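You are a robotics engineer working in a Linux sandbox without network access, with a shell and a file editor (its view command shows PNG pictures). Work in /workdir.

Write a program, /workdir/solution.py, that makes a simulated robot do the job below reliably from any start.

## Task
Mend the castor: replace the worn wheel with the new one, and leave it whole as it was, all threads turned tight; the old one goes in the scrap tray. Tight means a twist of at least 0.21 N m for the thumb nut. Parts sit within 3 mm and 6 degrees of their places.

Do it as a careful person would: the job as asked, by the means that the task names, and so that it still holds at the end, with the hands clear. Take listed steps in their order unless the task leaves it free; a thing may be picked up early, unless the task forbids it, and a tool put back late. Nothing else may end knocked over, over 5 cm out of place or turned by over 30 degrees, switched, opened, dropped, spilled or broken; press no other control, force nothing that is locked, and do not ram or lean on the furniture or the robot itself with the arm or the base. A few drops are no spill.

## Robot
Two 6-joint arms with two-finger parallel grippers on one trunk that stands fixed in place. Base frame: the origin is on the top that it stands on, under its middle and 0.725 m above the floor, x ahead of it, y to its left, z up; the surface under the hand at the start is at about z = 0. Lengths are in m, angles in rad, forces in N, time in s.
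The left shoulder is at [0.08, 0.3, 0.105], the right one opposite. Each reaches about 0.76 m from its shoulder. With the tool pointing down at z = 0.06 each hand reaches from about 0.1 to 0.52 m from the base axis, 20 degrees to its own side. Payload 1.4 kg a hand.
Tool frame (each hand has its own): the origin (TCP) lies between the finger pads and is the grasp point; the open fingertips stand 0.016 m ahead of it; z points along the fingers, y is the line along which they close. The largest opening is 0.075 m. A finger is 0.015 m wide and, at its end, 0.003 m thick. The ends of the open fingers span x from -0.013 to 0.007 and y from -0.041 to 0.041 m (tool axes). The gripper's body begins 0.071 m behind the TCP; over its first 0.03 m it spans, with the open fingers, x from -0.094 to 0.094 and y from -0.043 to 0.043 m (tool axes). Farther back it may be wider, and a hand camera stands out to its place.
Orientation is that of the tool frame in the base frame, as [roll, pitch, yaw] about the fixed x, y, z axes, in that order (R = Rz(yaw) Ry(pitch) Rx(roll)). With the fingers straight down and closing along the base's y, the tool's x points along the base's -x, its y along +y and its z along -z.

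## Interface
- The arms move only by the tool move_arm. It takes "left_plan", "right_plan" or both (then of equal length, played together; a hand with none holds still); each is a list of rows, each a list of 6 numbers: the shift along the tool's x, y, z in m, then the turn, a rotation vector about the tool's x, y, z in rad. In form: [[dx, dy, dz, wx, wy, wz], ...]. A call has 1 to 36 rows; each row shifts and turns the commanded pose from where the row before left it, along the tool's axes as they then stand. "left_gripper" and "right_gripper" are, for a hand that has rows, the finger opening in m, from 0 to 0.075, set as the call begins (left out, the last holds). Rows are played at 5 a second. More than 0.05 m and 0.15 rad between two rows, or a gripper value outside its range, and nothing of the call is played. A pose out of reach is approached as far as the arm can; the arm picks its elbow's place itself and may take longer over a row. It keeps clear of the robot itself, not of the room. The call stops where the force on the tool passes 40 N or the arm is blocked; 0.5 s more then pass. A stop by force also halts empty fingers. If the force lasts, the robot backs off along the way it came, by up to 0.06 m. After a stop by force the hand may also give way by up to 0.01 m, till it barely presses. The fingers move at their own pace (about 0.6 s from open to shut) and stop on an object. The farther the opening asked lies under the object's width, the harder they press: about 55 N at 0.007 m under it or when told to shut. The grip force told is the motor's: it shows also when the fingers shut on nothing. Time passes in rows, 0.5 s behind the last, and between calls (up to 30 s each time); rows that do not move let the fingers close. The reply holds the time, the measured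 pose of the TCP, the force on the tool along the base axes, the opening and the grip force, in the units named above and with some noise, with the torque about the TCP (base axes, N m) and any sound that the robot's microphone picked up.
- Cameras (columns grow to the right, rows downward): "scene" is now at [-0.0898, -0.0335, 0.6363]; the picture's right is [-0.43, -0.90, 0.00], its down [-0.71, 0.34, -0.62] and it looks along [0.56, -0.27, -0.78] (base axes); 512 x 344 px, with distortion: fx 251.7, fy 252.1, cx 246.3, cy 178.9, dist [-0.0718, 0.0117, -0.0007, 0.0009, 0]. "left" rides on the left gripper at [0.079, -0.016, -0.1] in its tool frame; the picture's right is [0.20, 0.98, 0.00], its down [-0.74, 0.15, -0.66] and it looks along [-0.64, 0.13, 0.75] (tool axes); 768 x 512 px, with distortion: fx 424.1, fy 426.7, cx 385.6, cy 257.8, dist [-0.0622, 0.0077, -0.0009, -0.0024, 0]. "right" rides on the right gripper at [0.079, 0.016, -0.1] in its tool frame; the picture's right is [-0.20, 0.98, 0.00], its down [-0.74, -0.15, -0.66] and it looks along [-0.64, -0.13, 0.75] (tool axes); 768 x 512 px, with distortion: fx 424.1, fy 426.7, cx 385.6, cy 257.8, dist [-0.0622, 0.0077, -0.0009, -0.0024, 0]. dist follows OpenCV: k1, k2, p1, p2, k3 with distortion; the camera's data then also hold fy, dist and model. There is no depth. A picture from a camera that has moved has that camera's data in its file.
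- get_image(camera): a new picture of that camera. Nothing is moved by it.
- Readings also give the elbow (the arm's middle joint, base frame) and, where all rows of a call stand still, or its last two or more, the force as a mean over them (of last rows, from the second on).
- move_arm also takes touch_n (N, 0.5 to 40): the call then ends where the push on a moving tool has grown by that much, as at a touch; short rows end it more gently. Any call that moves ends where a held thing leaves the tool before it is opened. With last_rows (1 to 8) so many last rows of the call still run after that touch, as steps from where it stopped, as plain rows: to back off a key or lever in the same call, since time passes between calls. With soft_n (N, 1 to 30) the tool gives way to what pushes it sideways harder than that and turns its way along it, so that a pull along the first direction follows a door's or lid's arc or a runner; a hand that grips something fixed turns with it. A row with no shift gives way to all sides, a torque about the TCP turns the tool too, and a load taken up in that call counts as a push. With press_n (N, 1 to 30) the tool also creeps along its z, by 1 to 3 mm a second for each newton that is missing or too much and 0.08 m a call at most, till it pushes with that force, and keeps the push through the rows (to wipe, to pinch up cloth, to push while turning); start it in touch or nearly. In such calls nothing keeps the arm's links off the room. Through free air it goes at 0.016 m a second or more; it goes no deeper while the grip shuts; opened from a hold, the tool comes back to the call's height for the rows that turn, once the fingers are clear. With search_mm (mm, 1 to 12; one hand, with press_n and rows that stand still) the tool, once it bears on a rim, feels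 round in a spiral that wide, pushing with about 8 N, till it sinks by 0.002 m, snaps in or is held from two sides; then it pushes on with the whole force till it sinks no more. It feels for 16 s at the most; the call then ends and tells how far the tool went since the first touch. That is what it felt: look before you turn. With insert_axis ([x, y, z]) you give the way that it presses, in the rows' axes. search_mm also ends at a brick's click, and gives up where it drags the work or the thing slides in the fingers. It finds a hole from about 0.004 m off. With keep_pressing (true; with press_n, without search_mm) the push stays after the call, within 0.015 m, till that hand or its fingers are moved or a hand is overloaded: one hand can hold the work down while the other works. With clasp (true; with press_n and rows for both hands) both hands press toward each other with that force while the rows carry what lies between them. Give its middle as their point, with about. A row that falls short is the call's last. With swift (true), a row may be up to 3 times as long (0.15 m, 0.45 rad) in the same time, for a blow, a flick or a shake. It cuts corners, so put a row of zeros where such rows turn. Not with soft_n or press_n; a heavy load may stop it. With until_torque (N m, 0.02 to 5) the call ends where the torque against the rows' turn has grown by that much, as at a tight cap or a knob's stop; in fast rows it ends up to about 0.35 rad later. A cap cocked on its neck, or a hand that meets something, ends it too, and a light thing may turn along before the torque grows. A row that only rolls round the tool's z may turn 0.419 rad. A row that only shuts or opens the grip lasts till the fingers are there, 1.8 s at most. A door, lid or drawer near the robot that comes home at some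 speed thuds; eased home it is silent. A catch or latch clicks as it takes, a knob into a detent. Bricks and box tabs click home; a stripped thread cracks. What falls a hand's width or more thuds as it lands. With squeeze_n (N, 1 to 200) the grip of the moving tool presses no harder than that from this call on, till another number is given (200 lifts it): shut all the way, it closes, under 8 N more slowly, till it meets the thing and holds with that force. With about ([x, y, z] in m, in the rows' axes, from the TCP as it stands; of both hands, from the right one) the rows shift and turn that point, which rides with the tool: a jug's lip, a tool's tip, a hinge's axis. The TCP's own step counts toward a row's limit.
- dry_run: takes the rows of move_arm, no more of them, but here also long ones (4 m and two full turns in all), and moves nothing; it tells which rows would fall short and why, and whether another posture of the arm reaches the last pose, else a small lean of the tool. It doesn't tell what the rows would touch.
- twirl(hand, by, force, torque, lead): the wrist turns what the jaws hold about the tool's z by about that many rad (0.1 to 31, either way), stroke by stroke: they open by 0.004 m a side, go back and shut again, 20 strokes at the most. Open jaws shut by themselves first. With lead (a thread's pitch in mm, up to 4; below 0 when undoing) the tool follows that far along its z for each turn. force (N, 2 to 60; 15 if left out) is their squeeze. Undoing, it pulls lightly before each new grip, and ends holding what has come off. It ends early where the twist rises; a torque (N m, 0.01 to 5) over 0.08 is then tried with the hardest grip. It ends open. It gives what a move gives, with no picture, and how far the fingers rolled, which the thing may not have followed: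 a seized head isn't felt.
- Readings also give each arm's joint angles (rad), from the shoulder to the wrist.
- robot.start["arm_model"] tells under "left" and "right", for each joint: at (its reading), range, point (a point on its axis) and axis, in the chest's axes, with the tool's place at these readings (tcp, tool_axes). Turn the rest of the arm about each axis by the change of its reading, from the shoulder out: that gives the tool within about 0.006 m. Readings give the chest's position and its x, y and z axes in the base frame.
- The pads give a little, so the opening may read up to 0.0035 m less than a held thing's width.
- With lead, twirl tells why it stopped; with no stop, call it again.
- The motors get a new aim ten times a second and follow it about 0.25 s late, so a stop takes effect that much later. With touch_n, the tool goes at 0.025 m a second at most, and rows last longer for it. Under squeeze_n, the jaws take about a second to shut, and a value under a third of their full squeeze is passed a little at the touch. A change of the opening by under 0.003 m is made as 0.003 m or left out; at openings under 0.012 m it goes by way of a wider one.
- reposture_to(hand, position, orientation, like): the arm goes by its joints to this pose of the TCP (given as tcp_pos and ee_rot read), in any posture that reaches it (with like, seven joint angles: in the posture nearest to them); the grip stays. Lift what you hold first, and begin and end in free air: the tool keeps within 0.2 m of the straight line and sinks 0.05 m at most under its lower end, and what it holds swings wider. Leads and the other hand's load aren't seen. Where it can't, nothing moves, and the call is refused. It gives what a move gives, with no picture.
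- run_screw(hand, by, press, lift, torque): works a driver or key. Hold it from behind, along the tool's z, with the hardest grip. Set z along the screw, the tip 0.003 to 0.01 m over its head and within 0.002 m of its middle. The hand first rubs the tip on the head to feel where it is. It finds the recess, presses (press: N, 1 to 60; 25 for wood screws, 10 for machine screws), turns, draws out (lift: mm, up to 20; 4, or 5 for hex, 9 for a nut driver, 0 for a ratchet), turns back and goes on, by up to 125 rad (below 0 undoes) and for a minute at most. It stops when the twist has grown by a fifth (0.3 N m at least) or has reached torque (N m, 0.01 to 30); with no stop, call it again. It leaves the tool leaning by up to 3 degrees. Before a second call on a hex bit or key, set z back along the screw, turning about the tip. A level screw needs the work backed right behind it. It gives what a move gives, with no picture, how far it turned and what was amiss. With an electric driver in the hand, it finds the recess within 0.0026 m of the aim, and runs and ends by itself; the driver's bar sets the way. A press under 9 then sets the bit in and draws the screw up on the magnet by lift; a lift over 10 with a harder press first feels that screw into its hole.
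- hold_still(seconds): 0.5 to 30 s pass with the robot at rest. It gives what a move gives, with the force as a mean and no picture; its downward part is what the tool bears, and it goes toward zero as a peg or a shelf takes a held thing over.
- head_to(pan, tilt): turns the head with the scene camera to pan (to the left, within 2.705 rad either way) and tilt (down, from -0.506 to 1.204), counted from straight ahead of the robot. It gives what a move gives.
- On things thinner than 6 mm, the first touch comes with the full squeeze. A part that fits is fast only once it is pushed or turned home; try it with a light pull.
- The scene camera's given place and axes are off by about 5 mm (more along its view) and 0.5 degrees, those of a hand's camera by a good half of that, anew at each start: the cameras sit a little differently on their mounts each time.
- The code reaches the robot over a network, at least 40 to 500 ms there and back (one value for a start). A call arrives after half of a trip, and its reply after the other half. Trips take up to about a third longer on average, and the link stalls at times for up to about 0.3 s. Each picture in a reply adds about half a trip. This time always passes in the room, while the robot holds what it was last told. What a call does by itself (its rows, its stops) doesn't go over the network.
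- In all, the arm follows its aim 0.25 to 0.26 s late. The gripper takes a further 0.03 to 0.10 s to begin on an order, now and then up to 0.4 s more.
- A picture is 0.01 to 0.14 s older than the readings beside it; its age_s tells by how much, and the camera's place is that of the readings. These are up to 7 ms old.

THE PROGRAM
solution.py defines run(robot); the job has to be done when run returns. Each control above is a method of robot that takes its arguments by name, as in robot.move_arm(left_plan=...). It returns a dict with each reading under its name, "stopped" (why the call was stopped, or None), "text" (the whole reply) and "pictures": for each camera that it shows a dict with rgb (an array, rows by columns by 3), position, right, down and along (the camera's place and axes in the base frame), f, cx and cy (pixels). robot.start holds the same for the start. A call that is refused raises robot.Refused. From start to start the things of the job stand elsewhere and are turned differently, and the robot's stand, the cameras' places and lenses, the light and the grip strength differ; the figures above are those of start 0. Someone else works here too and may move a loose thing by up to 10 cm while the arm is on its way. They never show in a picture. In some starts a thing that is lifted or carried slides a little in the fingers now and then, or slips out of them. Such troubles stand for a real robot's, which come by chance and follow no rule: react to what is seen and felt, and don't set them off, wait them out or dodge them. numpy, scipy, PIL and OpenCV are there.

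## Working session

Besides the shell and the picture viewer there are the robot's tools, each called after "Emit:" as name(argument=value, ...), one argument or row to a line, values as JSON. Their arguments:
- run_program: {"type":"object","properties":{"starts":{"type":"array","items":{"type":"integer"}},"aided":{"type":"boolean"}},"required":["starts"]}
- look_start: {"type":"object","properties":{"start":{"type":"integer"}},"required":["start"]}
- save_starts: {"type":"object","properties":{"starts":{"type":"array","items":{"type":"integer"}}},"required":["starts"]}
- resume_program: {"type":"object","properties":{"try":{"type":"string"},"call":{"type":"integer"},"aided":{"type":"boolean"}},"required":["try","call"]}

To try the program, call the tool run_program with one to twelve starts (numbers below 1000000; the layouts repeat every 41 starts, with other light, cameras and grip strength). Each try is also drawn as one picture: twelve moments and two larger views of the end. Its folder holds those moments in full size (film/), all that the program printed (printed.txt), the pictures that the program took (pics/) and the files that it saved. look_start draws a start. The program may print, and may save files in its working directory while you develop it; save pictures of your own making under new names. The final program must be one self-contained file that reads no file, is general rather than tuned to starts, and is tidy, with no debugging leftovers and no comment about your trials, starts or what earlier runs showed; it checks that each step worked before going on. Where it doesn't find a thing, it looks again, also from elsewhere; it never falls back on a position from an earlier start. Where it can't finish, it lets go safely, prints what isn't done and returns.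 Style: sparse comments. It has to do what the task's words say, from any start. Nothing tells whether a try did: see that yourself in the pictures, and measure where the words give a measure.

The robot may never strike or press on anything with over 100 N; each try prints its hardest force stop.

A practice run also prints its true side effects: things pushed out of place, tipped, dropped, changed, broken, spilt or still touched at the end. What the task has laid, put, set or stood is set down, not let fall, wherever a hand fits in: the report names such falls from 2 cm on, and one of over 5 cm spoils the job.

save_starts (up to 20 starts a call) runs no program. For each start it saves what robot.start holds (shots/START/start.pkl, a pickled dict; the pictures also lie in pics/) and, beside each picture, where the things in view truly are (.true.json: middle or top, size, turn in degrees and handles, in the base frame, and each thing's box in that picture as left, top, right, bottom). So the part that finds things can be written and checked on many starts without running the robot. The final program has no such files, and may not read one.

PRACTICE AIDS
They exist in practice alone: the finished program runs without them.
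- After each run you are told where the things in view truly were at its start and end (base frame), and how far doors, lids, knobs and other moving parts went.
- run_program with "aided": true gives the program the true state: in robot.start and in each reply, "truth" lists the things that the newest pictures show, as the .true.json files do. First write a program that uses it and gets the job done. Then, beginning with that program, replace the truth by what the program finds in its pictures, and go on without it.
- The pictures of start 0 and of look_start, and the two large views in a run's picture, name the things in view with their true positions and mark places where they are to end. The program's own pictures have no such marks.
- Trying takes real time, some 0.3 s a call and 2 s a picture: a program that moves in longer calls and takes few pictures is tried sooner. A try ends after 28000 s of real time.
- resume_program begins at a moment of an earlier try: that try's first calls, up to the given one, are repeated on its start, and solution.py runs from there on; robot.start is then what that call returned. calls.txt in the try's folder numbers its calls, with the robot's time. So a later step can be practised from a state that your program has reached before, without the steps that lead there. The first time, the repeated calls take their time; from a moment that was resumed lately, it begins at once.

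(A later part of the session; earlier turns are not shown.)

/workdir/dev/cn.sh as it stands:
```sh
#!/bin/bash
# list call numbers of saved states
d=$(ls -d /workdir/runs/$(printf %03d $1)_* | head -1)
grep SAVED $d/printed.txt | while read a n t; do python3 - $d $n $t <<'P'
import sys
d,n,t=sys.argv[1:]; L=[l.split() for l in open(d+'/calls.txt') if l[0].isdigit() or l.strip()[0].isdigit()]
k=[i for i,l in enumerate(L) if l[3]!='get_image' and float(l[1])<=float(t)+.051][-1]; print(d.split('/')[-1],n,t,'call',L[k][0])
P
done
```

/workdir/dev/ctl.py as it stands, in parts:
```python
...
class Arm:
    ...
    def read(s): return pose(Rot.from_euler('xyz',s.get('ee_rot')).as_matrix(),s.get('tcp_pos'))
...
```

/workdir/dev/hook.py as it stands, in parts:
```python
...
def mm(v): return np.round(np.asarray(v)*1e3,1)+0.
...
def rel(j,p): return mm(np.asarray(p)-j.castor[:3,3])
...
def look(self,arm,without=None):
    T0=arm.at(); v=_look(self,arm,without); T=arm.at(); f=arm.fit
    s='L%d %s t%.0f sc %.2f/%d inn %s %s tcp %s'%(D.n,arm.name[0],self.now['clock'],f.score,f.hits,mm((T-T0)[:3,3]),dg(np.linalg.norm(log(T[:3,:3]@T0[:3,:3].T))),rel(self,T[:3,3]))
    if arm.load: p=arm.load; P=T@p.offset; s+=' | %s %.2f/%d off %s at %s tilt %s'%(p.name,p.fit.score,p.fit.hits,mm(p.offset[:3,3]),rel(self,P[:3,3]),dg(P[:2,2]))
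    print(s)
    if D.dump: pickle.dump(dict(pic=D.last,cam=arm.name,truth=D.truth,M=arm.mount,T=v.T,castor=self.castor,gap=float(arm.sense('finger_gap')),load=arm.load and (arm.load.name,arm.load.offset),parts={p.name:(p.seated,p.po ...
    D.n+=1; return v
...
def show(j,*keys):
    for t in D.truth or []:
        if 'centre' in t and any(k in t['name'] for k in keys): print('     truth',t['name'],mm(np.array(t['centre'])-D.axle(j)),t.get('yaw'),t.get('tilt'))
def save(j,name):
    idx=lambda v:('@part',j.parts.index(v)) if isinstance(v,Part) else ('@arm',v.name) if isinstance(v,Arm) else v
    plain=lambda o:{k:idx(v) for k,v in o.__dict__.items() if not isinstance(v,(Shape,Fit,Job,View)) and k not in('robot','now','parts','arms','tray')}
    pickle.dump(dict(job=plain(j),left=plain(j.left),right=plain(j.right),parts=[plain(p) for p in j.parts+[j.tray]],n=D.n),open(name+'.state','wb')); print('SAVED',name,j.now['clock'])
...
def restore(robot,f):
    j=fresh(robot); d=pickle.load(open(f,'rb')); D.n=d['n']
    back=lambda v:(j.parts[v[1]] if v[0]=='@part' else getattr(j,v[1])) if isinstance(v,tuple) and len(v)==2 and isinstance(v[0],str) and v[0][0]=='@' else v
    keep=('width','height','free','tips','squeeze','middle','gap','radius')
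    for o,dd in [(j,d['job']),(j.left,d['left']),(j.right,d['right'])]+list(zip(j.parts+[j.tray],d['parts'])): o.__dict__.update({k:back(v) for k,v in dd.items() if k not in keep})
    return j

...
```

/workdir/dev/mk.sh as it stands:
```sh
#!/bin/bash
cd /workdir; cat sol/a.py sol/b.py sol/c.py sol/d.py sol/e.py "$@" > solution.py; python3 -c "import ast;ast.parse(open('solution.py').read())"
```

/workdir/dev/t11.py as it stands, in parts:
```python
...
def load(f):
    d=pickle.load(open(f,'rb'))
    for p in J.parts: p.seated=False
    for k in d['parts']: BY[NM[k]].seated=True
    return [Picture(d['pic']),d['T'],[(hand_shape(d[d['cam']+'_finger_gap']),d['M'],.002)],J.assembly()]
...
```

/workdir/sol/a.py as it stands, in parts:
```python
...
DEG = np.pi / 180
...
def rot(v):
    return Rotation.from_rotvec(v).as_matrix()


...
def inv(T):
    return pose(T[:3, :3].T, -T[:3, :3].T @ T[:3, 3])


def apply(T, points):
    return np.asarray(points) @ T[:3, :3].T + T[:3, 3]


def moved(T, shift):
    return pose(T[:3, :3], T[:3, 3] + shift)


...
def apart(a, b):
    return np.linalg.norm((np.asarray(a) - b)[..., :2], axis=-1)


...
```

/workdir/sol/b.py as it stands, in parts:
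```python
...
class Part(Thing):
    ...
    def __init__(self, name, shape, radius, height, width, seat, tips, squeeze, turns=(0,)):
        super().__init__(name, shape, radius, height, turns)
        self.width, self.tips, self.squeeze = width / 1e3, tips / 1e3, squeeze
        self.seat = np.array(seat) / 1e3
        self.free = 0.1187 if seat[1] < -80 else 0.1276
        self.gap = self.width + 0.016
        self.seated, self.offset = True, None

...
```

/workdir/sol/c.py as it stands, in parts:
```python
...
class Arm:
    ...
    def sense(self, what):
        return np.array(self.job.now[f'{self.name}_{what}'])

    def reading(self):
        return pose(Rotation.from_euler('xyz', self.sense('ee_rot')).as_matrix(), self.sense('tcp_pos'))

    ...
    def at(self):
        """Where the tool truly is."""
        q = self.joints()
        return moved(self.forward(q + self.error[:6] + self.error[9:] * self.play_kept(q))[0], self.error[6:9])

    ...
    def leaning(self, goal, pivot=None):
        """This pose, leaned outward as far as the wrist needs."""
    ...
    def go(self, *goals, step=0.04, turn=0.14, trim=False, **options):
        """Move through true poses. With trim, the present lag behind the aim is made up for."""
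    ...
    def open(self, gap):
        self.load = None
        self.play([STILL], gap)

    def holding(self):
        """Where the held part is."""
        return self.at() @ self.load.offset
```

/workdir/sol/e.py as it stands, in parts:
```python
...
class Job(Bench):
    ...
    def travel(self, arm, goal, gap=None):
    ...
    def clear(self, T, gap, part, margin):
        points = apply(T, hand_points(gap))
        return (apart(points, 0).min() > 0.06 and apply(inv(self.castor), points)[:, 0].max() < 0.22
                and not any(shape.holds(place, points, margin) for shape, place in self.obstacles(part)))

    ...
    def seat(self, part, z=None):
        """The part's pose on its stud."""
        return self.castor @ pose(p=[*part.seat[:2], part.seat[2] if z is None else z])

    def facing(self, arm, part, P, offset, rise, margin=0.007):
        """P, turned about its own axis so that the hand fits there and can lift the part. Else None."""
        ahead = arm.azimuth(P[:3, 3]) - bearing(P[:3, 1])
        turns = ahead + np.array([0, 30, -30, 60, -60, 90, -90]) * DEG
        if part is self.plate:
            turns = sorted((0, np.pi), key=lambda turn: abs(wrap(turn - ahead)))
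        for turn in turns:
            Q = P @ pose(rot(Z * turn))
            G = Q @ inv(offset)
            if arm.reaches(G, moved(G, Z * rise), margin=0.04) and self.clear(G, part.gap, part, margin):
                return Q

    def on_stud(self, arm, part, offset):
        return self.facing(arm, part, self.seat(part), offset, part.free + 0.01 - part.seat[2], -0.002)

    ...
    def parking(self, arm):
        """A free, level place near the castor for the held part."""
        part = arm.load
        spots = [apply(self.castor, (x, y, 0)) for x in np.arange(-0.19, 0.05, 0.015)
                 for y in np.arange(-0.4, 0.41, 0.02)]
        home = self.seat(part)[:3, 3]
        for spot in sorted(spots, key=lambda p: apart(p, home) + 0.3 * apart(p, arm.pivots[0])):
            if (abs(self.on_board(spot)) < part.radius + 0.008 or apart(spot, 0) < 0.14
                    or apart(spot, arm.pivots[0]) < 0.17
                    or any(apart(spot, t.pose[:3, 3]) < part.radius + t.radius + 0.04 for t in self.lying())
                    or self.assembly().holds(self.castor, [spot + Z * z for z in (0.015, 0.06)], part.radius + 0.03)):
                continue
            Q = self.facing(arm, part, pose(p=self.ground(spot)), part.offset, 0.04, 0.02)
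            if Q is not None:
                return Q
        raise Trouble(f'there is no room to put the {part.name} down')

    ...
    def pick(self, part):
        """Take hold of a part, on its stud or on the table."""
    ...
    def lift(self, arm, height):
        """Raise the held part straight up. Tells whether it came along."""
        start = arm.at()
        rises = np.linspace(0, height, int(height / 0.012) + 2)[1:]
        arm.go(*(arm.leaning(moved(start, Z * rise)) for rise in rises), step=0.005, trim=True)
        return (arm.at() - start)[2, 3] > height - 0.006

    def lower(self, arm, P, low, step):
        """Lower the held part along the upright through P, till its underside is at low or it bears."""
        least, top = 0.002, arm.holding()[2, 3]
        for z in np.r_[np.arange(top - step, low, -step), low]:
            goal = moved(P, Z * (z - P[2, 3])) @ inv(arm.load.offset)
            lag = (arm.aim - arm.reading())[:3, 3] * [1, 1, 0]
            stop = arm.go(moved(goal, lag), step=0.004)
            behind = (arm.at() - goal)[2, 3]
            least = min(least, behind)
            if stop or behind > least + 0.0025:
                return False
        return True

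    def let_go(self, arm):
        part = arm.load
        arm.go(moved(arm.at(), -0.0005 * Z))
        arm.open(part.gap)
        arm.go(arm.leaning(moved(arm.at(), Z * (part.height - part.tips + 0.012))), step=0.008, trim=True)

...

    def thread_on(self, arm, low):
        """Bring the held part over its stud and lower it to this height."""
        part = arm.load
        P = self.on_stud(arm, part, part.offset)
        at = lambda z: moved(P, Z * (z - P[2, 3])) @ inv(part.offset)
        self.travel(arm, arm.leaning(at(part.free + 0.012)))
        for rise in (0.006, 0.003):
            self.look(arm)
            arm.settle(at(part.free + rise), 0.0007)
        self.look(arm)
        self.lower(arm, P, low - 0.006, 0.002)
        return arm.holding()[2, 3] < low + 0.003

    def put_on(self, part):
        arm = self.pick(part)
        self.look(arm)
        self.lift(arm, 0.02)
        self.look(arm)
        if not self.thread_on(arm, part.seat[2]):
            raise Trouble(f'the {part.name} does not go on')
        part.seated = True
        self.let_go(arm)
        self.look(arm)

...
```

```bash
cd /workdir; cat runs/017_start3/printed.txt | cut -c1-190
```

```text
  search   new wheel 0.74/366 at [-45.2 395.3   8.4] tilt [0.8 1.3] hd 92.0
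  search   scrap tray 0.86/128 at [  10.1 -334.7   12.2] tilt [-1.4  0.2] hd 90.5
L0 l t23 sc 0.78/699 inn [ 4.9  9.2 -1.6] 2.6 tcp [-37.8  36.1 213.6]
L1 l t27 sc 0.75/660 inn [ 1.2  0.9 -0.8] 0.3 tcp [-31.3  15.6 197.9]
L2 l t32 sc 0.74/678 inn [-0.5 -1.2  1. ] 0.2 tcp [-32.4  14.  198.2]
L3 l t36 sc 0.66/40 inn [-0.7 -1.8 -0.7] 0.5 tcp [-84.8 376.7 179.7]
  loc   new wheel 0.85/470 at [-49.9 394.8   7.6] tilt [ 1.2 -1.2] hd 95.4
L4 r t43 sc 0.73/731 inn [ 6.  -1.7 -2.3] 6.4 tcp [-36.6 -78.7 213.5]
L5 r t47 sc 0.76/757 inn [-0.1  1.6  0.2] 0.2 tcp [-28.9 -58.9 199.5]
L6 r t52 sc 0.76/666 inn [ 0.2 -1.6 -0.5] 0.3 tcp [-29.3 -62.  199. ]
L7 r t56 sc 0.80/107 inn [-1.   1.5 -0.8] 0.4 tcp [ -21.  -328.9  179.6]
  loc   scrap tray 0.90/109 at [  14.4 -336.6    5.3] tilt [1.  0.7] hd 90.1
SAVED survey 56.3
PLAN cap right lean 0.0 at [  0.   0. 119.] yaw 90.0
L8 r t62 sc 0.78/526 inn [ 0.5  0.7 -0.4] 0.4 tcp [  0.5   1.3 162.9]
L9 r t66 sc 0.76/480 inn [ 1.1 -0.2 -0.1] 0.1 tcp [  0.7  -0.7 140.9]
L10 r t69 sc 0.76/472 inn [ 0.6 -0.6 -0.3] 0.2 tcp [  0.6  -0.7 134.4]
  picked gap 17.0 off [-0.6 -0.1 15.6]
L11 r t72 sc 0.76/422 inn [-0.1  0.  -0.1] 0.1 tcp [  0.3  -0.4 134.6] | cap 0.93/20 off [-0.7 -0.1 16. ] at [ -0.1   0.1 118.6] tilt [-0.5  0.3]
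   ! None ['heard: pop']
  lift True -> [  0.2   1.  138.2] F [-2.6 -5.9 -3.1]
L12 r t74 sc 0.77/447 inn [0.6 0.4 0.5] 0.2 tcp [  1.2   0.8 154.7] | cap 0.93/21 off [-0.7 -0.1 16.1] at [  0.9   1.5 138.6] tilt [-1.1 -0.1]
     truth yellow axle cap [  1.   0. 146.] -90.0 1
PARK [-129.3 -120.8    0. ] yaw 60.0
L13 r t81 sc 0.60/88 inn [-0.3  0.9  0.3] 0.2 tcp [-128.1 -121.2   28.4] | cap 0.96/21 off [-0.9 -0.1 16.2] at [-128.5 -120.    12.3] tilt [ 0.1 -0.5]
  lower False -> [-129.6 -121.2   -0.1] F [-2.4  3.1 16.9]
L14 r t89 sc 0.61/108 inn [-0.3  0.3 -0.7] 0.1 tcp [-130.6 -121.7   38.9]
  loc   cap 0.87/40 at [-129.9 -120.6   -1. ] tilt [0.  0.4] hd 116.2
     truth yellow axle cap [-130. -121.    8.] -114.0 0
SAVED cap_off 88.8
L15 r t95 sc 0.76/532 inn [ 1.1 -0.8  0. ] 0.1 tcp [ -0.1  -1.9 149.3]
L16 r t98 sc 0.73/515 inn [ 0.3  0.  -0.4] 0.1 tcp [  0.4   0.1 127.9]
test 9 0.5 t193.6 tcp [  0.3  -0.6 130.3] part  F [-2.2 -5.8 -8.5] Tq [ 0.12 -0.16 -0.07] gap 0.0289 lag [0.  0.4 2.3]
test 10 3.4 t205.5 tcp [  1.   -0.2 132.8] part  F [-1.  -2.2 -2.8] Tq [-0.01 -0.06  0.02] gap 0.0286 lag [-0.7  0.1  0.5]
PLAN axle nut right lean 0.0 at [  0.   0. 112.] yaw 90.0
L17 r t215 sc 0.75/476 inn [-0.1  0.3  0.1] 0.2 tcp [  0.   -1.1 154.9]
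L18 r t218 sc 0.72/448 inn [ 0.4  0.  -0.1] 0.1 tcp [  1.2   0.1 136.2]
L19 r t221 sc 0.72/444 inn [ 0.3  0.2 -0.2] 0.1 tcp [  0.9  -0.4 130.9]
  picked gap 28.9 off [-0.8  0.4 18.6]
L20 r t223 sc 0.77/373 inn [ 0.  -0.3  0. ] 0.1 tcp [  0.8  -0.6 130.6] | axle nut 0.61/52 off [-0.9 -0.1 18.4] at [  0.2   0.1 112.2] tilt [-0.5  0.1]
  lift True -> [ -0.3   0.4 135.8] F [-2.7 -4.7 -3. ]
L21 r t226 sc 0.80/383 inn [0.7 0.2 0.1] 0.2 tcp [  1.   -0.1 154.2] | axle nut 0.62/54 off [-1.  -0.1 18.5] at [  0.3   0.7 135.7] tilt [-0.6  0. ]
     truth thumb nut [  0. -88. 111.] -90.0 0
     truth thumb nut [  0.   1. 142.] 56.0 0
PARK [-159.6  -60.9    0. ] yaw 30.0
L22 r t232 sc 0.67/76 inn [1.  0.  0.5] 0.1 tcp [-160.1  -61.2   31.9] | axle nut 0.64/55 off [-1.  -0.1 18.5] at [-160.2  -60.    13.5] tilt [ 0.2 -0.1]
  lower False -> [-160.   -60.7   -1. ] F [ 0.2  2.3 15.3]
L23 r t240 sc 0.67/97 inn [ 0.1 -0.1 -0.2] 0.0 tcp [-160.7  -60.5   40.3]
  loc   axle nut 0.78/87 at [-159.6  -60.5    0.7] tilt [0.2 0.2] hd 99.7
     truth thumb nut [  0. -88. 111.] -90.0 0
     truth thumb nut [-160.  -60.    7.] 15.0 0
SAVED axle_nut_off 240.2
L24 r t246 sc 0.72/577 inn [ 0.  -0.3  0.1] 0.2 tcp [ -1.4 -89.1 146.3]
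L25 r t248 sc 0.70/543 inn [ 0.  -0.2  0.2] 0.1 tcp [ -0.7 -88.7 129.3]
test 9 0.5 t344.6 tcp [  0.7 -89.  128.7] part  F [ -0.4  -2.9 -10.3] Tq [ 0.03 -0.09 -0.04] gap 0.0289 lag [0.2 0.8 3.8]
test 10 3.1 t356.1 tcp [  0.9 -88.8 132.2] part  F [-0.2 -2.8 -2.9] Tq [ 0.02  0.   -0.05] gap 0.0286 lag [0.  0.6 1.1]
PLAN rear nut right lean 0.0 at [  0.5 -88.  112. ] yaw 0.0
L26 r t361 sc 0.69/549 inn [-0.4  1.2  0.6] 0.3 tcp [ -0.6 -88.2 153. ]
L27 r t364 sc 0.67/510 inn [ 0.2 -0.7 -0.4] 0.3 tcp [  0.1 -88.7 134.1]
L28 r t365 sc 0.67/503 inn [ 0.7 -0.5  0.1] 0.1 tcp [  0.3 -88.6 129.1]
  picked gap 29.1 off [-0.6  0.6 16.7]
L29 r t367 sc 0.73/469 inn [-0.2  0.1  0. ] 0.1 tcp [  0.2 -88.8 128.8] | rear nut 0.57/50 off [-0.3  0.  16.8] at [  0.5 -88.6 111.9] tilt [0.4 0.4]
  lift True -> [  1.5 -87.7 127.5] F [-2.6 -2.7 -1.6]
L30 r t370 sc 0.75/504 inn [0.  0.  0.3] 0.1 tcp [  1.1 -88.  144.6] | rear nut 0.54/47 off [-0.2 -0.1 16.8] at [  1.5 -87.8 127.9] tilt [0.1 0. ]
     truth thumb nut [  1. -87. 134.] 41.0 1
     truth thumb nut [-160.  -60.    7.] 15.0 0
PARK [-160.1   19.1    0. ] yaw 30.0
L31 r t376 sc 0.77/42 inn [ 0.1 -1.7 -1. ] 0.4 tcp [-159.6   20.    28.9] | rear nut 0.65/57 off [-0.1  0.  16.7] at [-159.8   20.4   12.2] tilt [ 0.2 -0.1]
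  lower False -> [-160.    19.4    1.2] F [0.3 4.  7.7]
L32 r t384 sc 0.75/48 inn [ 0.9 -0.2 -0.2] 0.2 tcp [-158.6   22.8   39.6]
  loc   rear nut 0.70/78 at [-159.4   21.7    0.2] tilt [ 0.4 -0.4] hd 104.7
     truth thumb nut [-158.   23.    7.] 104.0 0
     truth thumb nut [-160.  -60.    7.] 15.0 0
SAVED rear_nut_off 384.2
PLAN side plate right lean 0.0 at [  0.3 -44.   94. ] yaw 44.8
L33 r t390 sc 0.74/418 inn [ 0.7 -0.5  0.4] 0.1 tcp [  1.3 -45.9 132.1]
L34 r t391 sc 0.74/387 inn [ 0.4 -0.6  0.4] 0.2 tcp [ -0.1 -45.1 117.2]
L35 r t393 sc 0.73/365 inn [-0.1  0.5 -0.1] 0.0 tcp [ -0.6 -44.1 111.3]
  picked gap 33.2 off [ 0.4 -0.3 17.4]
L36 r t395 sc 0.78/278 inn [-0.1  0.3  0. ] 0.1 tcp [ -0.1 -43.3 111.3] | side plate 0.63/62 off [ 0.5 -0.1 17.7] at [  0.  -43.8  93.7] tilt [0.  0.1]
  lift True -> [  1.3 -43.4 135.9] F [-2.1 -3.5 -2.8]
L37 r t399 sc 0.86/262 inn [-0.2  0.6  0.4] 0.1 tcp [  0.8 -42.4 154. ] | side plate 0.70/68 off [ 0.6 -0.1 17.6] at [  1.  -42.8 136.4] tilt [-0.6 -0.3]
     truth side plate [  0. -43. 141.] -90.0 1
PARK [-175.8  139.     0. ] yaw 9.2
L38 r t406 sc 0.98/18 inn [0. 0. 0.] 0.0 tcp [-172.8  143.3   32.1] | side plate 0.73/74 off [ 0.8 -0.3 22.2] at [-172.5  142.8    9.9] tilt [-0.2 -3.3]
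  lower False -> [-176.   139.5    3.8] F [0.7 6.4 2.7]
L39 r t413 sc 0.98/18 inn [0. 0. 0.] 0.0 tcp [-174.4  146.6   50.4]
  loc   side plate 0.80/103 at [-174.5  144.6    2.6] tilt [ 0.  -0.2] hd 88.5
     truth side plate [-172.  145.    5.] -92.0 0
SAVED side_plate_off 412.8
PLAN spacer right lean 0.0 at [ 0.  0. 81.] yaw 90.0
L40 r t419 sc 0.83/559 inn [ 0.7 -0.5 -0.4] 0.1 tcp [  1.7   0.1 120.4]
L41 r t422 sc 0.79/510 inn [ 0.4  0.  -0.4] 0.1 tcp [  1.   -0.3 103.9]
L42 r t425 sc 0.79/501 inn [-0.7  0.7  0.6] 0.2 tcp [ 0.3  0.5 98.7]
  picked gap 20.9 off [ 0.2  0.6 16.8]
L43 r t427 sc 0.79/412 inn [ 0.  -0.4 -0.2] 0.1 tcp [ 0.3  0.3 97.6] | spacer 0.70/45 off [-0.2 -0.1 16.3] at [ 0.2  0.4 81.3] tilt [0.  0.3]
  lift True -> [  0.7   0.8 137.5] F [-2.2 -3.6 -1.7]
L44 r t432 sc 0.87/508 inn [ 0.3  0.5 -0.1] 0.1 tcp [  1.1   1.1 153.7] | spacer 0.71/46 off [ 0.  -0.1 16.3] at [  1.1   1.2 137.4] tilt [-0.5  0.4]
     truth white spacer [  1.   1. 144.] -90.0 0
PARK [-113.9 -180.7    0. ] yaw 90.0
L45 r t438 sc 0.58/88 inn [-0.8  1.   0.3] 0.2 tcp [-117.9 -179.2   29.6] | spacer 0.69/45 off [-0.3 -0.2 16.6] at [-118.1 -178.6   13. ] tilt [ 0.1 -0.5]
  lower False -> [-114.  -181.4   -1.3] F [-1.2  2.4 18.5]
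L46 r t447 sc 0.58/99 inn [0.4 0.6 0.5] 0.2 tcp [-115.9 -180.4   37.2]
  loc   spacer 0.89/84 at [-114.9 -180.2   -0.5] tilt [0.5 0.2] hd 130.8
     truth white spacer [-116. -180.    6.] -101.0 0
SAVED spacer_off 446.7
PLAN worn wheel right lean 9.0 at [ 0.  0. 37.] yaw 0.0
L47 r t454 sc 0.83/500 inn [-0.1 -0.6 -0.5] 0.3 tcp [ -2.5  -2.6 109.5]
L48 r t456 sc 0.81/459 inn [ 0.2 -0.4  0.2] 0.1 tcp [-1.2 -1.9 92. ]
L49 r t457 sc 0.80/445 inn [ 0.9 -1.   0.5] 0.3 tcp [-0.4 -2.1 86.3]
  picked gap 35.2 off [ 6.1  0.9 48.6]
L50 r t459 sc 0.75/103 inn [-1.   0.7 -0.2] 0.2 tcp [-1.6 -1.3 85.7] | worn wheel 0.81/336 off [ 5.9 -0.2 48.4] at [-0.1  0.  37. ] tilt [-0.3  0.1]
  lift True -> [  1.3   0.3 134.7] F [-1.2 -1.2 -3.8]
L51 r t466 sc 0.78/89 inn [ 0.   0.1 -0.3] 0.1 tcp [ -0.2  -0.8 183.1] | worn wheel 0.85/353 off [ 5.9 -0.2 48.4] at [  1.2   0.3 134.4] tilt [-0.2  0.3]
L52 r t473 sc 0.94/37 inn [0. 0. 0.] 0.0 tcp [   6.1 -336.3  108.3] | worn wheel 0.85/352 off [ 5.9 -0.2 48.4] at [   7.3 -336.7   59.6] tilt [0.7 0. ]
  loc   scrap tray 0.91/41 at [  15.5 -336.     5.8] tilt [0.1 0.9] hd 90.4
L53 r t475 sc 0.88/34 inn [0. 0. 0.] 0.0 tcp [   6.6 -336.7   71.1] | worn wheel 0.86/356 off [ 5.9 -0.2 48.4] at [   8.  -337.1   22.3] tilt [0.4 0.1]
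  lower False -> [  13.5 -336.8   10.9] F [-2.4  0.5 21.7]
L54 r t483 sc 0.93/44 inn [ 0.   0.9 -0.2] 0.2 tcp [   6.9 -335.7   81.8]
  loc   worn wheel 0.84/377 at [  14.  -335.6   12.6] tilt [0.2 0.4] hd -9.1
SAVED scrapped 483.2
PLAN new wheel left lean 15.0 at [-49.9 394.8   7.6] yaw 0.0
L55 l t491 sc 0.42/19 inn [0. 0. 0.] 0.0 tcp [-51.6 391.8  80.1]
  loc   new wheel 0.86/350 at [-47.4 393.6   8. ] tilt [ 1.1 -1.1] hd 89.4
L56 l t495 sc 0.39/16 inn [0. 0. 0.] 0.0 tcp [-49.9 391.2  61.5]
  loc   new wheel 0.81/319 at [-46.7 393.    7.7] tilt [ 1.1 -1.1] hd 92.5
L57 l t498 sc 0.38/16 inn [0. 0. 0.] 0.0 tcp [-48.5 391.3  56.6]
  loc   new wheel 0.71/275 at [-46.2 393.2   7.7] tilt [ 1.1 -1.1] hd 96.4
  picked gap 34.0 off [ 9.9 -0.4 48. ]
L58 l t501 sc 0.61/12 inn [0. 0. 0.] 0.0 tcp [-48.3 391.   56.6] | new wheel 0.83/313 off [ 9.  -0.1 49.2] at [-45.4 394.    6.8] tilt [ 1.  -1.2]
  lift True -> [-45.9 393.1  25.6] F [ 0.1 -0.7 -3.7]
L59 l t503 sc 0.48/9 inn [0. 0. 0.] 0.0 tcp [-48.6 390.2  75.4] | new wheel 0.83/313 off [ 9.  -0.1 49.2] at [-45.9 393.1  25.6] tilt [ 1.3 -1.1]
L60 l t511 sc 0.78/99 inn [ 0.9  1.  -0.8] 0.4 tcp [ -2.8   6.  186.4] | new wheel 0.85/321 off [ 9.  -0.1 49.2] at [ -0.2   3.2 136.6] tilt [ 0.3 -0.6]
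L61 l t513 sc 0.78/99 inn [ 1.   0.7 -0.2] 0.0 tcp [ -1.9   4.1 183.2] | new wheel 0.85/322 off [ 9.  -0.1 49.2] at [  0.9   0.8 133.4] tilt [0.1 0. ]
L62 l t517 sc 0.78/99 inn [-0.7 -0.4  0.1] 0.2 tcp [ -3.5   3.2 180.9] | new wheel 0.85/322 off [ 9.  -0.1 49.2] at [ -0.5  -0.1 131.1] tilt [-0.3  0.1]
  lower False -> [ 0.6 -1.4 51.8] F [ 4.3 -6.   3.6]
Traceback (most recent call last):
  File "solution.py", line 1240, in run
    for p in (j.new,j.spacer,j.plate): j.put_on(p); show(j,p.name.split()[-1]); save(j,p.name.replace(' ','_')+'_on')
                                       ~~~~~~~~^^^
  File "solution.py", line 1116, in put_on
    raise Trouble(f'the {part.name} does not go on')
<run_path>.Trouble: the new wheel does not go on
```

View /workdir/runs/017_start3/film.png

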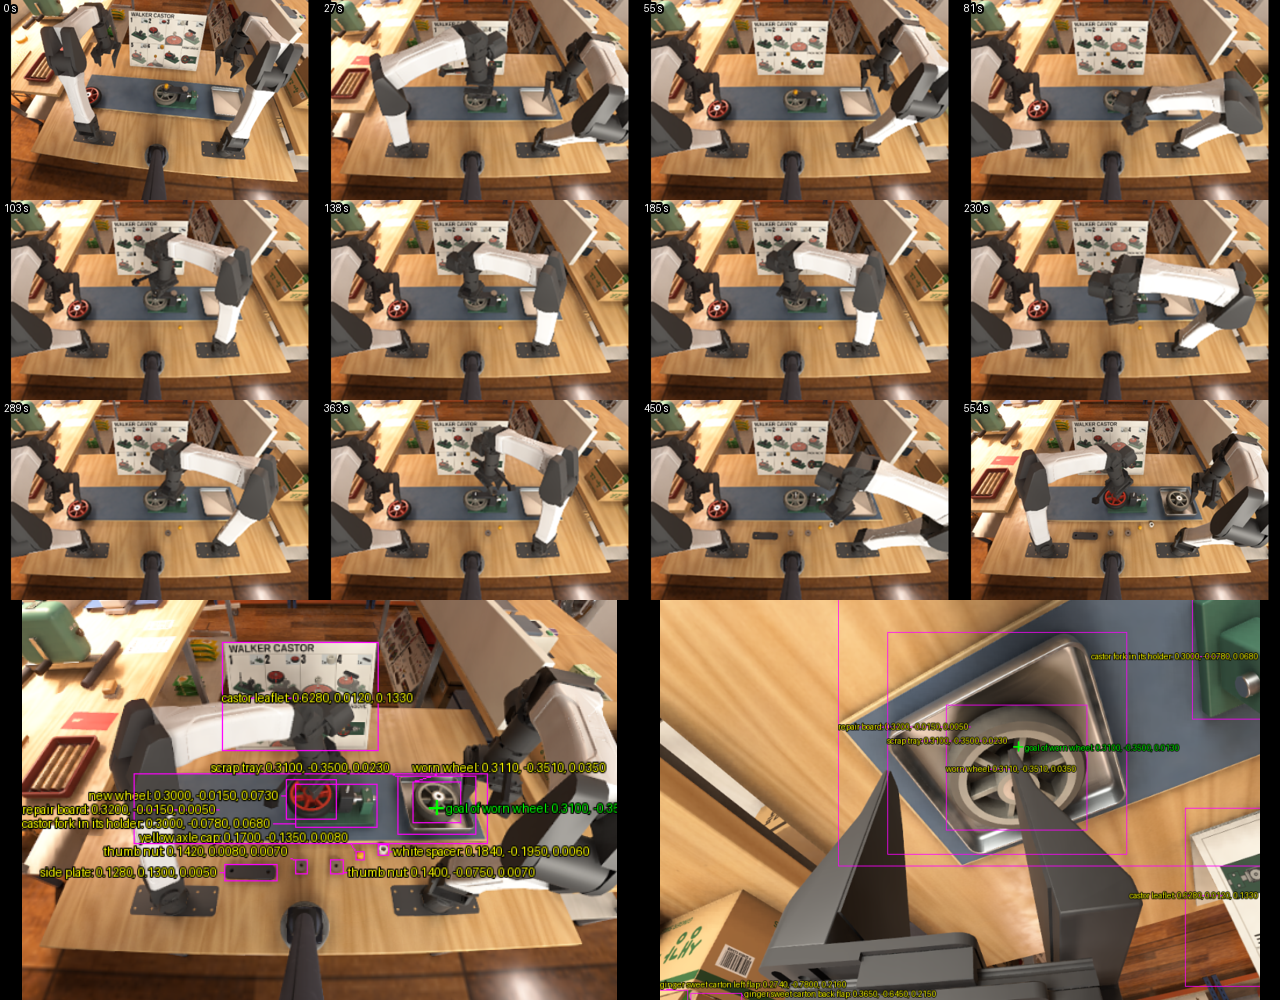

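```bash
cd /workdir; dev/cn.sh 17; python3 - <<'E'
s=open('sol/e.py').read()
old=s[s.index("        least, top = 0.002"):s.index("    def let_go")]
new='''        lags, forces = [0.002], []
        for z in np.r_[np.arange(arm.holding()[2, 3] - step, low, -step), low]:
            goal = moved(P, Z * (z - P[2, 3])) @ inv(arm.load.offset)
            stop = arm.go(moved(goal, (arm.aim - arm.reading())[:3, 3] * [1, 1, 0]), step=0.004)
            lags.append((arm.at() - goal)[2, 3])
            forces.append(arm.sense('wrist_force')[2])
            behind, push = lags[-1] - min(lags), forces[-1] - max(2, min(forces[1:] or forces))
            if TRACE: print('     z %.1f' % (z * 1e3), rel(self, arm.holding()[:3, 3]), arm.sense('wrist_force'), mm((arm.aim - arm.reading())[:3, 3]))
            if stop or behind > 0.007 or behind > 0.002 and push > 7:
                return False
        return True

'''
s=s.replace(old,new)
s=s.replace('''    def facing(self, arm, part, P, offset, rise, margin=0.007):''','''    def facing(self, arm, part, P, offset, rise, margin=0.007, yaws=(0, 30, -30, 60, -60, 90, -90)):''').replace("np.array([0, 30, -30, 60, -60, 90, -90]) * DEG","np.array(yaws) * DEG")
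s=s.replace("part.free + 0.01 - part.seat[2], -0.002)","part.free + 0.01 - part.seat[2], -0.002, [0])")
s=s.replace("part.offset, 0.04, 0.02)","part.offset, 0.04, 0.02, (0, 30, -30))")
open('sol/e.py','w').write(s)
E
echo "TRACE=False" >> dev/hook.py
cat > dev/e9.py <<'E'
def run(robot):
    global TRACE; TRACE=True
    j=restore(robot,'/workdir/runs/017_start3/scrapped.state')
    for p in (j.new,j.spacer,j.plate): j.put_on(p); show(j,p.name.split()[-1]); save(j,p.name.replace(' ','_')+'_on')
    n=j.rear_nut; a=j.pick(n); j.look(a); j.lift(a,.02); j.look(a); print(j.thread_on(a,.112)); j.look(a); show(j,'nut'); save(j,'nut_on')
E
dev/mk.sh dev/hook.py dev/e9.py
```

```text
017_start3 survey 56.3 call 33
017_start3 cap_off 88.8 call 60
017_start3 axle_nut_off 240.2 call 146
017_start3 rear_nut_off 384.2 call 226
017_start3 side_plate_off 412.8 call 249
017_start3 spacer_off 446.7 call 277
017_start3 scrapped 483.2 call 303
```

Emit:
resume_program(
  try="017_start3",
  call=303,
  aided=true,
)

```text
start 3: the program crashed; ended at 573 s after 84 calls; force stops 0; side effects: none; picture: runs/018_start3/film.png
truly, at the start (base frame, m): new wheel middle [0.257, 0.381, 0.031], turned -5.0 degrees; side plate middle [0.3, -0.059, 0.099], turned -90.0 degrees; thumb nut middle [0.3, -0.103, 0.111], turned -90.0 degrees; thumb nut middle [0.3, -0.015, 0.111], turned -90.0 degrees; yellow axle cap middle [0.3, -0.015, 0.126], turned -90.0 degrees; worn wheel middle [0.3, -0.015, 0.059], turned -90.0 degrees; scrap tray top [0.31, -0.35, 0.013], turned -90.0 degrees; scrap tray middle [0.31, -0.35, 0.023], turned -90.0 degrees; castor fork in its holder middle [0.3, -0.078, 0.068], turned -90.0 degrees; repair board middle [0.32, -0.015, 0.005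], turned -90.0 degrees; ginger sweet carton back flap middle [0.365, -0.645, 0.215], turned to 106.0 degrees (shut 0.0, open 108.0); castor leaflet middle [0.628, 0.012, 0.133], turned -90.0 degrees; yut throwing stick middle [0.43, 0.682, 0.046], turned -90.0 degrees; yut throwing stick middle [0.43, 0.714, 0.046], turned -90.0 degrees; game tray middle [0.43, 0.73, 0.05], turned -180.0 degrees
truly, at the end (base frame, m): new wheel middle [0.3, -0.015, 0.059], turned -80.0 degrees; white spacer middle [0.184, -0.195, 0.006], turned -101.0 degrees; side plate middle [0.128, 0.13, 0.005], turned -92.0 degrees; thumb nut middle [0.142, 0.008, 0.007], turned 104.0 degrees; thumb nut middle [0.14, -0.075, 0.007], turned 15.0 degrees; yellow axle cap middle [0.17, -0.135, 0.008], turned -114.0 degrees; worn wheel middle [0.311, -0.351, 0.035], turned -150.0 degrees; scrap tray top [0.31, -0.35, 0.013], turned -90.0 degrees; castor fork in its holder middle [0.3, -0.077, 0.068], turned -90.0 degrees; scrap tray middle [0.31, -0.35, 0.023], turned -90.0 degrees; repair board middle [0.32, -0.015, 0.005], turned -90.0 degrees; yut throwing stick middle [0.43, 0.682, 0.046], turned -90.0 degrees
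truly, parts that move: ginger sweet carton back flap turns from 0 (shut) to 108 (open) degrees: 106 at the start, 106 to 106 on the way, 106 at the end
3.2 -5.1 -0.1] [-3.4  4.2  0.2]
     z 56.0 [ 1.4 -0.9 55.3] [ 2.7 -5.1  0.6] [-4.1  4.4  0.7]
     z 54.0 [ 0.9 -1.4 53.3] [ 2.8 -3.9  0.1] [-4.4  5.   0.6]
     z 52.0 [ 1.4 -1.1 53.1] [ 3.2 -4.5  2.3] [-5.   5.2 -1. ]
     z 50.0 [ 0.8 -1.6 51.2] [ 3.2 -3.9  0.6] [-5.   5.6 -1.1]
     z 48.0 [ 1.  -1.5 49.6] [ 2.2 -3.1  0.2] [-5.   5.9 -1.6]
     z 46.0 [ 1.6 -1.4 47.5] [ 1.1 -2.1  0.6] [-5.6  5.9 -1.4]
     z 44.0 [ 0.8 -2.  45.7] [ 1.4 -1.2  0.8] [-5.4  6.6 -1.6]
     z 42.0 [ 0.8 -1.6 43.2] [-0.7 -0.2 -2.1] [-5.1  6.8 -1.2]
     z 40.0 [ 1.7 -1.5 41.2] [ 1.4 -4.7  1.8] [-5.8  7.  -1.1]
     z 38.0 [ 1.5 -1.8 39.3] [ 1.3 -2.3  0.1] [-6.2  7.4 -1.2]
     z 36.0 [ 1.1 -2.  37.4] [ 3.7 -5.1  3.8] [-6.1  7.8 -1.3]
     z 34.0 [ 1.3 -1.8 36.9] [ 3.1 -4.6  7.1] [-6.1  8.1 -2.8]
     z 32.0 [ 1.6 -1.6 36.6] [ 2.6 -4.   8.4] [-6.4  8.1 -4.5]
  lower False -> [ 1.6 -1.6 36.6] F [ 2.6 -4.   8.4]
L63 l t562 sc 0.80/464 inn [-1.1  1.5 -0.7] 0.1 tcp [ -2.7   3.8 106.7]
     truth new wheel [ 0. -1. 59.] -80.0 0
     truth worn wheel [  11. -337.   35.] -150.0 0
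SAVED new_wheel_on 562.4
PLAN spacer right lean 3.0 at [-114.9 -180.2   -0.5] yaw 0.0
   ! right hand out of reach, approached as far as the arm can ["right hand out of reach, approached as far as the arm can: row 7 (row 7: the arm would meet the robot's body; short by 0.005 m and 0.0 rad)"]
Traceback (most recent call last):
  File "solution.py", line 1237, in run
    for p in (j.new,j.spacer,j.plate): j.put_on(p); show(j,p.name.split()[-1]); save(j,p.name.replace(' ','_')+'_on')
                                       ~~~~~~~~^^^
  File "solution.py", line 1112, in put_on
    arm = self.pick(part)
  File "solution.py", line 1220, in g
    r=f(self,*a,**k)
  File "solution.py", line 1013, in pick
    self.travel(arm, arm.leaning(moved(Q @ inv(offset), Z * rises[0])), part.gap)
    ~~~~~~~~~~~^^^^^^^^^^^^^^^^^^^^^^^^^^^^^^^^^^^^^^^^^^^^^^^^^^^^^^^^^^^^^^^^^^
  File "solution.py", line 876, in travel
    arm.must(arm.go(goal, step=0.02, gap=gap))
    ~~~~~~~~^^^^^^^^^^^^^^^^^^^^^^^^^^^^^^^^^^
  File "solution.py", line 619, in must
    raise Trouble(f'the {self.name} arm was stopped: {stop}')
<run_path>.Trouble: the right arm was stopped: right hand out of reach, approached as far as the arm can
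```

```bash
cd /workdir; cat runs/018*/printed.txt | cut -c1-190; dev/cn.sh 18
```

```text
PLAN new wheel left lean 15.0 at [-49.9 394.8   7.6] yaw 0.0
L55 l t490 sc 0.41/19 inn [0. 0. 0.] 0.0 tcp [-51.1 391.7  80.1]
  loc   new wheel 0.87/355 at [-47.2 393.7   8.2] tilt [ 1.1 -1.2] hd 89.6
L56 l t492 sc 0.36/15 inn [0. 0. 0.] 0.0 tcp [-49.7 391.6  62.8]
  loc   new wheel 0.75/301 at [-46.3 393.3   7.6] tilt [ 1.1 -1.2] hd 94.7
L57 l t494 sc 0.33/14 inn [0. 0. 0.] 0.0 tcp [-48.1 391.   56.2]
  loc   new wheel 0.82/319 at [-46.3 392.8   7.6] tilt [ 1.1 -1.2] hd 98.9
  picked gap 34.2 off [ 9.8 -0.1 47.1]
L58 l t497 sc 0.68/14 inn [0. 0. 0.] 0.0 tcp [-47.7 390.9  55.7] | new wheel 0.83/312 off [ 8.8  0.2 48.4] at [-45.2 393.6   6.6] tilt [ 1.2 -1.1]
  lift True -> [-46.8 393.8  25.6] F [ 0.4 -0.1 -4.2]
L59 l t500 sc 0.66/14 inn [0. 0. 0.] 0.0 tcp [-49.1 391.1  74.7] | new wheel 0.83/316 off [ 8.8  0.2 48.5] at [-46.8 393.8  25.6] tilt [ 1.3 -1. ]
L60 l t507 sc 0.78/96 inn [ 0.6  0.9 -0.9] 0.4 tcp [ -2.2   3.9 186.2] | new wheel 0.85/320 off [ 8.8  0.2 48.4] at [  0.    1.6 137.1] tilt [ 0.5 -0.8]
L61 l t511 sc 0.78/94 inn [0.8 0.4 0.1] 0.1 tcp [ -1.5   3.1 183.3] | new wheel 0.85/321 off [ 8.8  0.2 48.5] at [  1.3  -0.1 134.2] tilt [-0.3  0.3]
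L62 l t514 sc 0.77/98 inn [0.7 0.4 0. ] 0.0 tcp [ -2.4   3.4 179. ] | new wheel 0.85/321 off [ 8.8  0.2 48.4] at [  0.1   0.4 130. ] tilt [0.1 0. ]
     z 128.0 [  0.6  -0.5 127.3] [-2.5  4.7 -4.5] [-0.5 -0.9  0.7]
     z 126.0 [ -1.4   1.2 124.1] [ 4.4 -3.9  1.1] [ 0.4 -1.5  1.9]
     z 124.0 [ -1.1   0.6 122. ] [ 3.  -3.6  0.2] [ 1.  -1.5  2. ]
     z 122.0 [ -0.5   0.2 119. ] [ 2.6 -2.7  0.8] [ 1.  -1.1  3. ]
     z 120.0 [  0.3  -0.1 117.8] [ 3.9 -3.6  0.4] [ 0.3 -0.6  2.1]
     z 118.0 [ -0.9   1.1 115.3] [ 4.8 -5.2  1.8] [ 0.8 -1.1  2.6]
     z 116.0 [ -0.5   0.9 114.4] [ 1.6 -3.   0.4] [ 0.9 -1.6  1.6]
     z 114.0 [ -0.6  -0.1 111.6] [ 2.3 -3.6  1.1] [ 1.1 -0.9  2.3]
     z 112.0 [ -0.7   1.7 109.4] [ 3.9 -4.5  0.3] [ 1.4 -2.1  2.5]
     z 110.0 [ -0.5   0.6 107.7] [-0.7  1.1 -1.9] [ 1.4 -2.1  2.2]
     z 108.0 [ -0.2   0.3 106. ] [ 1.9 -2.  -0.6] [ 1.2 -1.9  1.9]
     z 106.0 [ -0.3   0.8 104.1] [ 3.2 -3.7 -0.8] [ 1.  -2.1  1.8]
     z 104.0 [  0.    0.2 103. ] [ 1.2 -1.3 -1.7] [ 0.6 -1.7  0.9]
     z 102.0 [-0.3  0.2 99.6] [ 2.8 -4.4  0.6] [ 0.4 -1.4  2.3]
     z 100.0 [-0.6  0.7 97.6] [ 3.1 -4.4 -0.4] [ 0.5 -1.5  2.3]
     z 98.0 [-0.9  0.7 96. ] [ 3.  -4.3  1. ] [ 0.9 -1.6  1.9]
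     z 96.0 [-1.   0.  94.8] [ 2.9 -3.7  0.3] [ 1.5 -1.1  1.1]
     z 94.0 [-0.3  0.5 94. ] [ 3.9 -4.2  4. ] [ 1.6 -1.3  0. ]
     z 92.0 [ 0.3  0.7 93.4] [ 2.2 -2.8  7.3] [ 1.2 -1.7 -1.4]
     z 90.0 [ 0.1  0.7 93.1] [ 1.4 -3.   7.5] [ 1.1 -2.2 -3.2]
     z 88.0 [ 0.1 -0.1 89. ] [-0.2 -0.6 -0.4] [ 0.9 -2.  -1. ]
     z 86.0 [-0.5 -0.8 86.4] [0.1 0.4 0.4] [ 1.4 -1.  -0.5]
     z 84.0 [ 0.6 -0.2 83.3] [-3.1  3.3 -3.4] [ 0.7 -0.6  0.7]
     z 82.0 [ 0.4 -0.3 81.2] [ 2.1 -2.2  0.2] [ 0.2 -0.1  0.7]
     z 80.0 [ 0.5 -0.4 78.7] [ 3.3 -3.1 -0.2] [-0.4  0.5  1.3]
     z 78.0 [ 0.6 -0.2 76.2] [ 3.3 -4.7 -0.8] [-1.   0.8  1.8]
     z 76.0 [ 0.4 -0.3 74.4] [ 3.1 -3.6 -0.8] [-1.5  1.1  1.5]
     z 74.0 [ 0.2 -0.9 72.6] [ 2.3 -4.3  0.3] [-1.6  1.8  1.3]
     z 72.0 [ 0.2 -0.8 69.9] [ 3.4 -4.2  0.1] [-1.6  2.4  2.1]
     z 70.0 [ 1.  -0.3 68.6] [ 3.1 -5.1 -0.6] [-2.3  2.4  1.4]
     z 68.0 [ 0.5 -0.7 66.8] [ 3.4 -5.6  0.2] [-2.6  2.8  1.2]
     z 66.0 [ 0.7 -0.6 64.1] [ 4.2 -4.9 -1. ] [-3.   3.1  1.9]
     z 64.0 [ 0.2 -1.  63.3] [ 5.3 -6.3 -0.2] [-2.8  3.5  0.7]
     z 62.0 [ 0.4 -0.9 61.1] [ 3.8 -5.2 -0.4] [-2.7  3.8  0.8]
     z 60.0 [ 1.  -0.6 59.7] [ 1.9 -3.7  0.8] [-3.2  3.9  0.3]
     z 58.0 [ 0.7 -1.1 57.8] [ 3.2 -5.1 -0.1] [-3.4  4.2  0.2]
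     z 56.0 [ 1.4 -0.9 55.3] [ 2.7 -5.1  0.6] [-4.1  4.4  0.7]
     z 54.0 [ 0.9 -1.4 53.3] [ 2.8 -3.9  0.1] [-4.4  5.   0.6]
     z 52.0 [ 1.4 -1.1 53.1] [ 3.2 -4.5  2.3] [-5.   5.2 -1. ]
     z 50.0 [ 0.8 -1.6 51.2] [ 3.2 -3.9  0.6] [-5.   5.6 -1.1]
     z 48.0 [ 1.  -1.5 49.6] [ 2.2 -3.1  0.2] [-5.   5.9 -1.6]
     z 46.0 [ 1.6 -1.4 47.5] [ 1.1 -2.1  0.6] [-5.6  5.9 -1.4]
     z 44.0 [ 0.8 -2.  45.7] [ 1.4 -1.2  0.8] [-5.4  6.6 -1.6]
     z 42.0 [ 0.8 -1.6 43.2] [-0.7 -0.2 -2.1] [-5.1  6.8 -1.2]
     z 40.0 [ 1.7 -1.5 41.2] [ 1.4 -4.7  1.8] [-5.8  7.  -1.1]
     z 38.0 [ 1.5 -1.8 39.3] [ 1.3 -2.3  0.1] [-6.2  7.4 -1.2]
     z 36.0 [ 1.1 -2.  37.4] [ 3.7 -5.1  3.8] [-6.1  7.8 -1.3]
     z 34.0 [ 1.3 -1.8 36.9] [ 3.1 -4.6  7.1] [-6.1  8.1 -2.8]
     z 32.0 [ 1.6 -1.6 36.6] [ 2.6 -4.   8.4] [-6.4  8.1 -4.5]
  lower False -> [ 1.6 -1.6 36.6] F [ 2.6 -4.   8.4]
L63 l t562 sc 0.80/464 inn [-1.1  1.5 -0.7] 0.1 tcp [ -2.7   3.8 106.7]
     truth new wheel [ 0. -1. 59.] -80.0 0
     truth worn wheel [  11. -337.   35.] -150.0 0
SAVED new_wheel_on 562.4
PLAN spacer right lean 3.0 at [-114.9 -180.2   -0.5] yaw 0.0
   ! right hand out of reach, approached as far as the arm can ["right hand out of reach, approached as far as the arm can: row 7 (row 7: the arm would meet the robot's body; short by 0.005 
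Traceback (most recent call last):
  File "solution.py", line 1237, in run
    for p in (j.new,j.spacer,j.plate): j.put_on(p); show(j,p.name.split()[-1]); save(j,p.name.replace(' ','_')+'_on')
                                       ~~~~~~~~^^^
  File "solution.py", line 1112, in put_on
    arm = self.pick(part)
  File "solution.py", line 1220, in g
    r=f(self,*a,**k)
  File "solution.py", line 1013, in pick
    self.travel(arm, arm.leaning(moved(Q @ inv(offset), Z * rises[0])), part.gap)
    ~~~~~~~~~~~^^^^^^^^^^^^^^^^^^^^^^^^^^^^^^^^^^^^^^^^^^^^^^^^^^^^^^^^^^^^^^^^^^
  File "solution.py", line 876, in travel
    arm.must(arm.go(goal, step=0.02, gap=gap))
    ~~~~~~~~^^^^^^^^^^^^^^^^^^^^^^^^^^^^^^^^^^
  File "solution.py", line 619, in must
    raise Trouble(f'the {self.name} arm was stopped: {stop}')
<run_path>.Trouble: the right arm was stopped: right hand out of reach, approached as far as the arm can
018_start3 new_wheel_on 562.4 call 381
```

```bash
cd /workdir; python3 - <<'E'
s=open('sol/e.py').read()
old=s[s.index("    def lower(self"):s.index("    def let_go")]
new='''    def lower(self, arm, P, low, step, steer=True):
        """Lower the held part along the upright through P. False if it bears before it is at low."""
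        lags, forces = [0.002], []
        top = arm.holding()[2, 3]
        for z in np.linspace(top, low, max(1, round((top - low) / step)) + 1)[1:]:
            goal = moved(P, Z * (z - P[2, 3])) @ inv(arm.load.offset)
            lag = (arm.aim - arm.reading())[:3, 3] + 0.3 * (arm.at() - goal)[:3, 3]
            stop = arm.go(moved(goal, steer * np.clip(lag, -0.004, 0.004) * [1, 1, 0]), step=0.004)
            lags.append((arm.at() - goal)[2, 3])
            forces.append(arm.sense('wrist_force')[2])
            behind, push = lags[-1] - min(lags), forces[-1] - max(2, min(forces[1:] or forces))
            if TRACE: print('     z %.1f' % (z * 1e3), rel(self, arm.holding()[:3, 3]), arm.sense('wrist_force'), mm((arm.aim - arm.reading())[:3, 3]))
            if stop or behind > 0.007 or behind > 0.002 and push > 7:
                return False
        return True

'''
s=s.replace(old,new)
old=s[s.index("    def thread_on(self"):s.index("    def put_on")]
new='''    def thread_on(self, arm, low):
        """Bring the held part over its stud and lower it till it bears at this height."""
        part = arm.load
        P = self.on_stud(arm, part, part.offset)
        if P is None:
            return False
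        self.travel(arm, arm.leaning(moved(P, Z * (part.free + 0.014 - P[2, 3])) @ inv(part.offset)))
        for rise in (0.008, 0.004):
            self.look(arm)
            self.lower(arm, P, part.free + rise, 0.002)
        for k, radius in enumerate([0, 0] + [0.0012] * 5 + [0.0024] * 7):
            self.look(arm)
            Q = moved(P, rot(Z * 2.5 * k) @ X * radius)
            if self.lower(arm, Q, max(part.entry - 0.008, low - 0.006), 0.0018):
                if arm.holding()[2, 3] < low + 0.012 or self.lower(arm, P, low + 0.006, 0.006, False):
                    self.lower(arm, P, low - 0.009, 0.002, False)
            if arm.holding()[2, 3] < low + 0.003:
                return True
            self.lift(arm, 0.006)
        return False

'''
s=s.replace(old,new)
s=s.replace('''        return (apart(points, 0).min() > 0.06 and apply(inv(self.castor), points)[:, 0].max() < 0.22
''','''        return (apart(points, 0).min() > 0.07 and all(apart(points, a.pivots[0]).min() > 0.088 for a in self.arms)
                and apply(inv(self.castor), points)[:, 0].max() < 0.22
''').replace("apart(spot, arm.pivots[0]) < 0.17","apart(spot, arm.pivots[0]) < 0.21")
s=s.replace('''        arm.go(*(arm.leaning(moved(start, Z * rise)) for rise in rises), step=0.005, trim=True)
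''','''        arm.go(*(arm.leaning(moved(start, Z * rise)) for rise in rises), step=0.005)
''')
open('sol/e.py','w').write(s)
s=open('sol/b.py').read()
s=s.replace("        self.gap = self.width","        self.entry = 0.093 if seat[2] < 90 else 0.1187 if seat[1] else self.free\n        self.gap = self.width")
open('sol/b.py','w').write(s)
E
cat > dev/e9.py <<'E'
def run(robot):
    global TRACE; TRACE=True
    j=restore(robot,'/workdir/runs/018_start3/new_wheel_on.state')
    for p in (j.spacer,j.plate): j.put_on(p); show(j,p.name.split()[-1]); save(j,p.name.replace(' ','_')+'_on')
    n=j.rear_nut; a=j.pick(n); j.look(a); j.lift(a,.02); j.look(a); print(j.thread_on(a,.112)); j.look(a); show(j,'nut'); save(j,'nut_on')
E
dev/mk.sh dev/hook.py dev/e9.py
```

```text
(no output)
```

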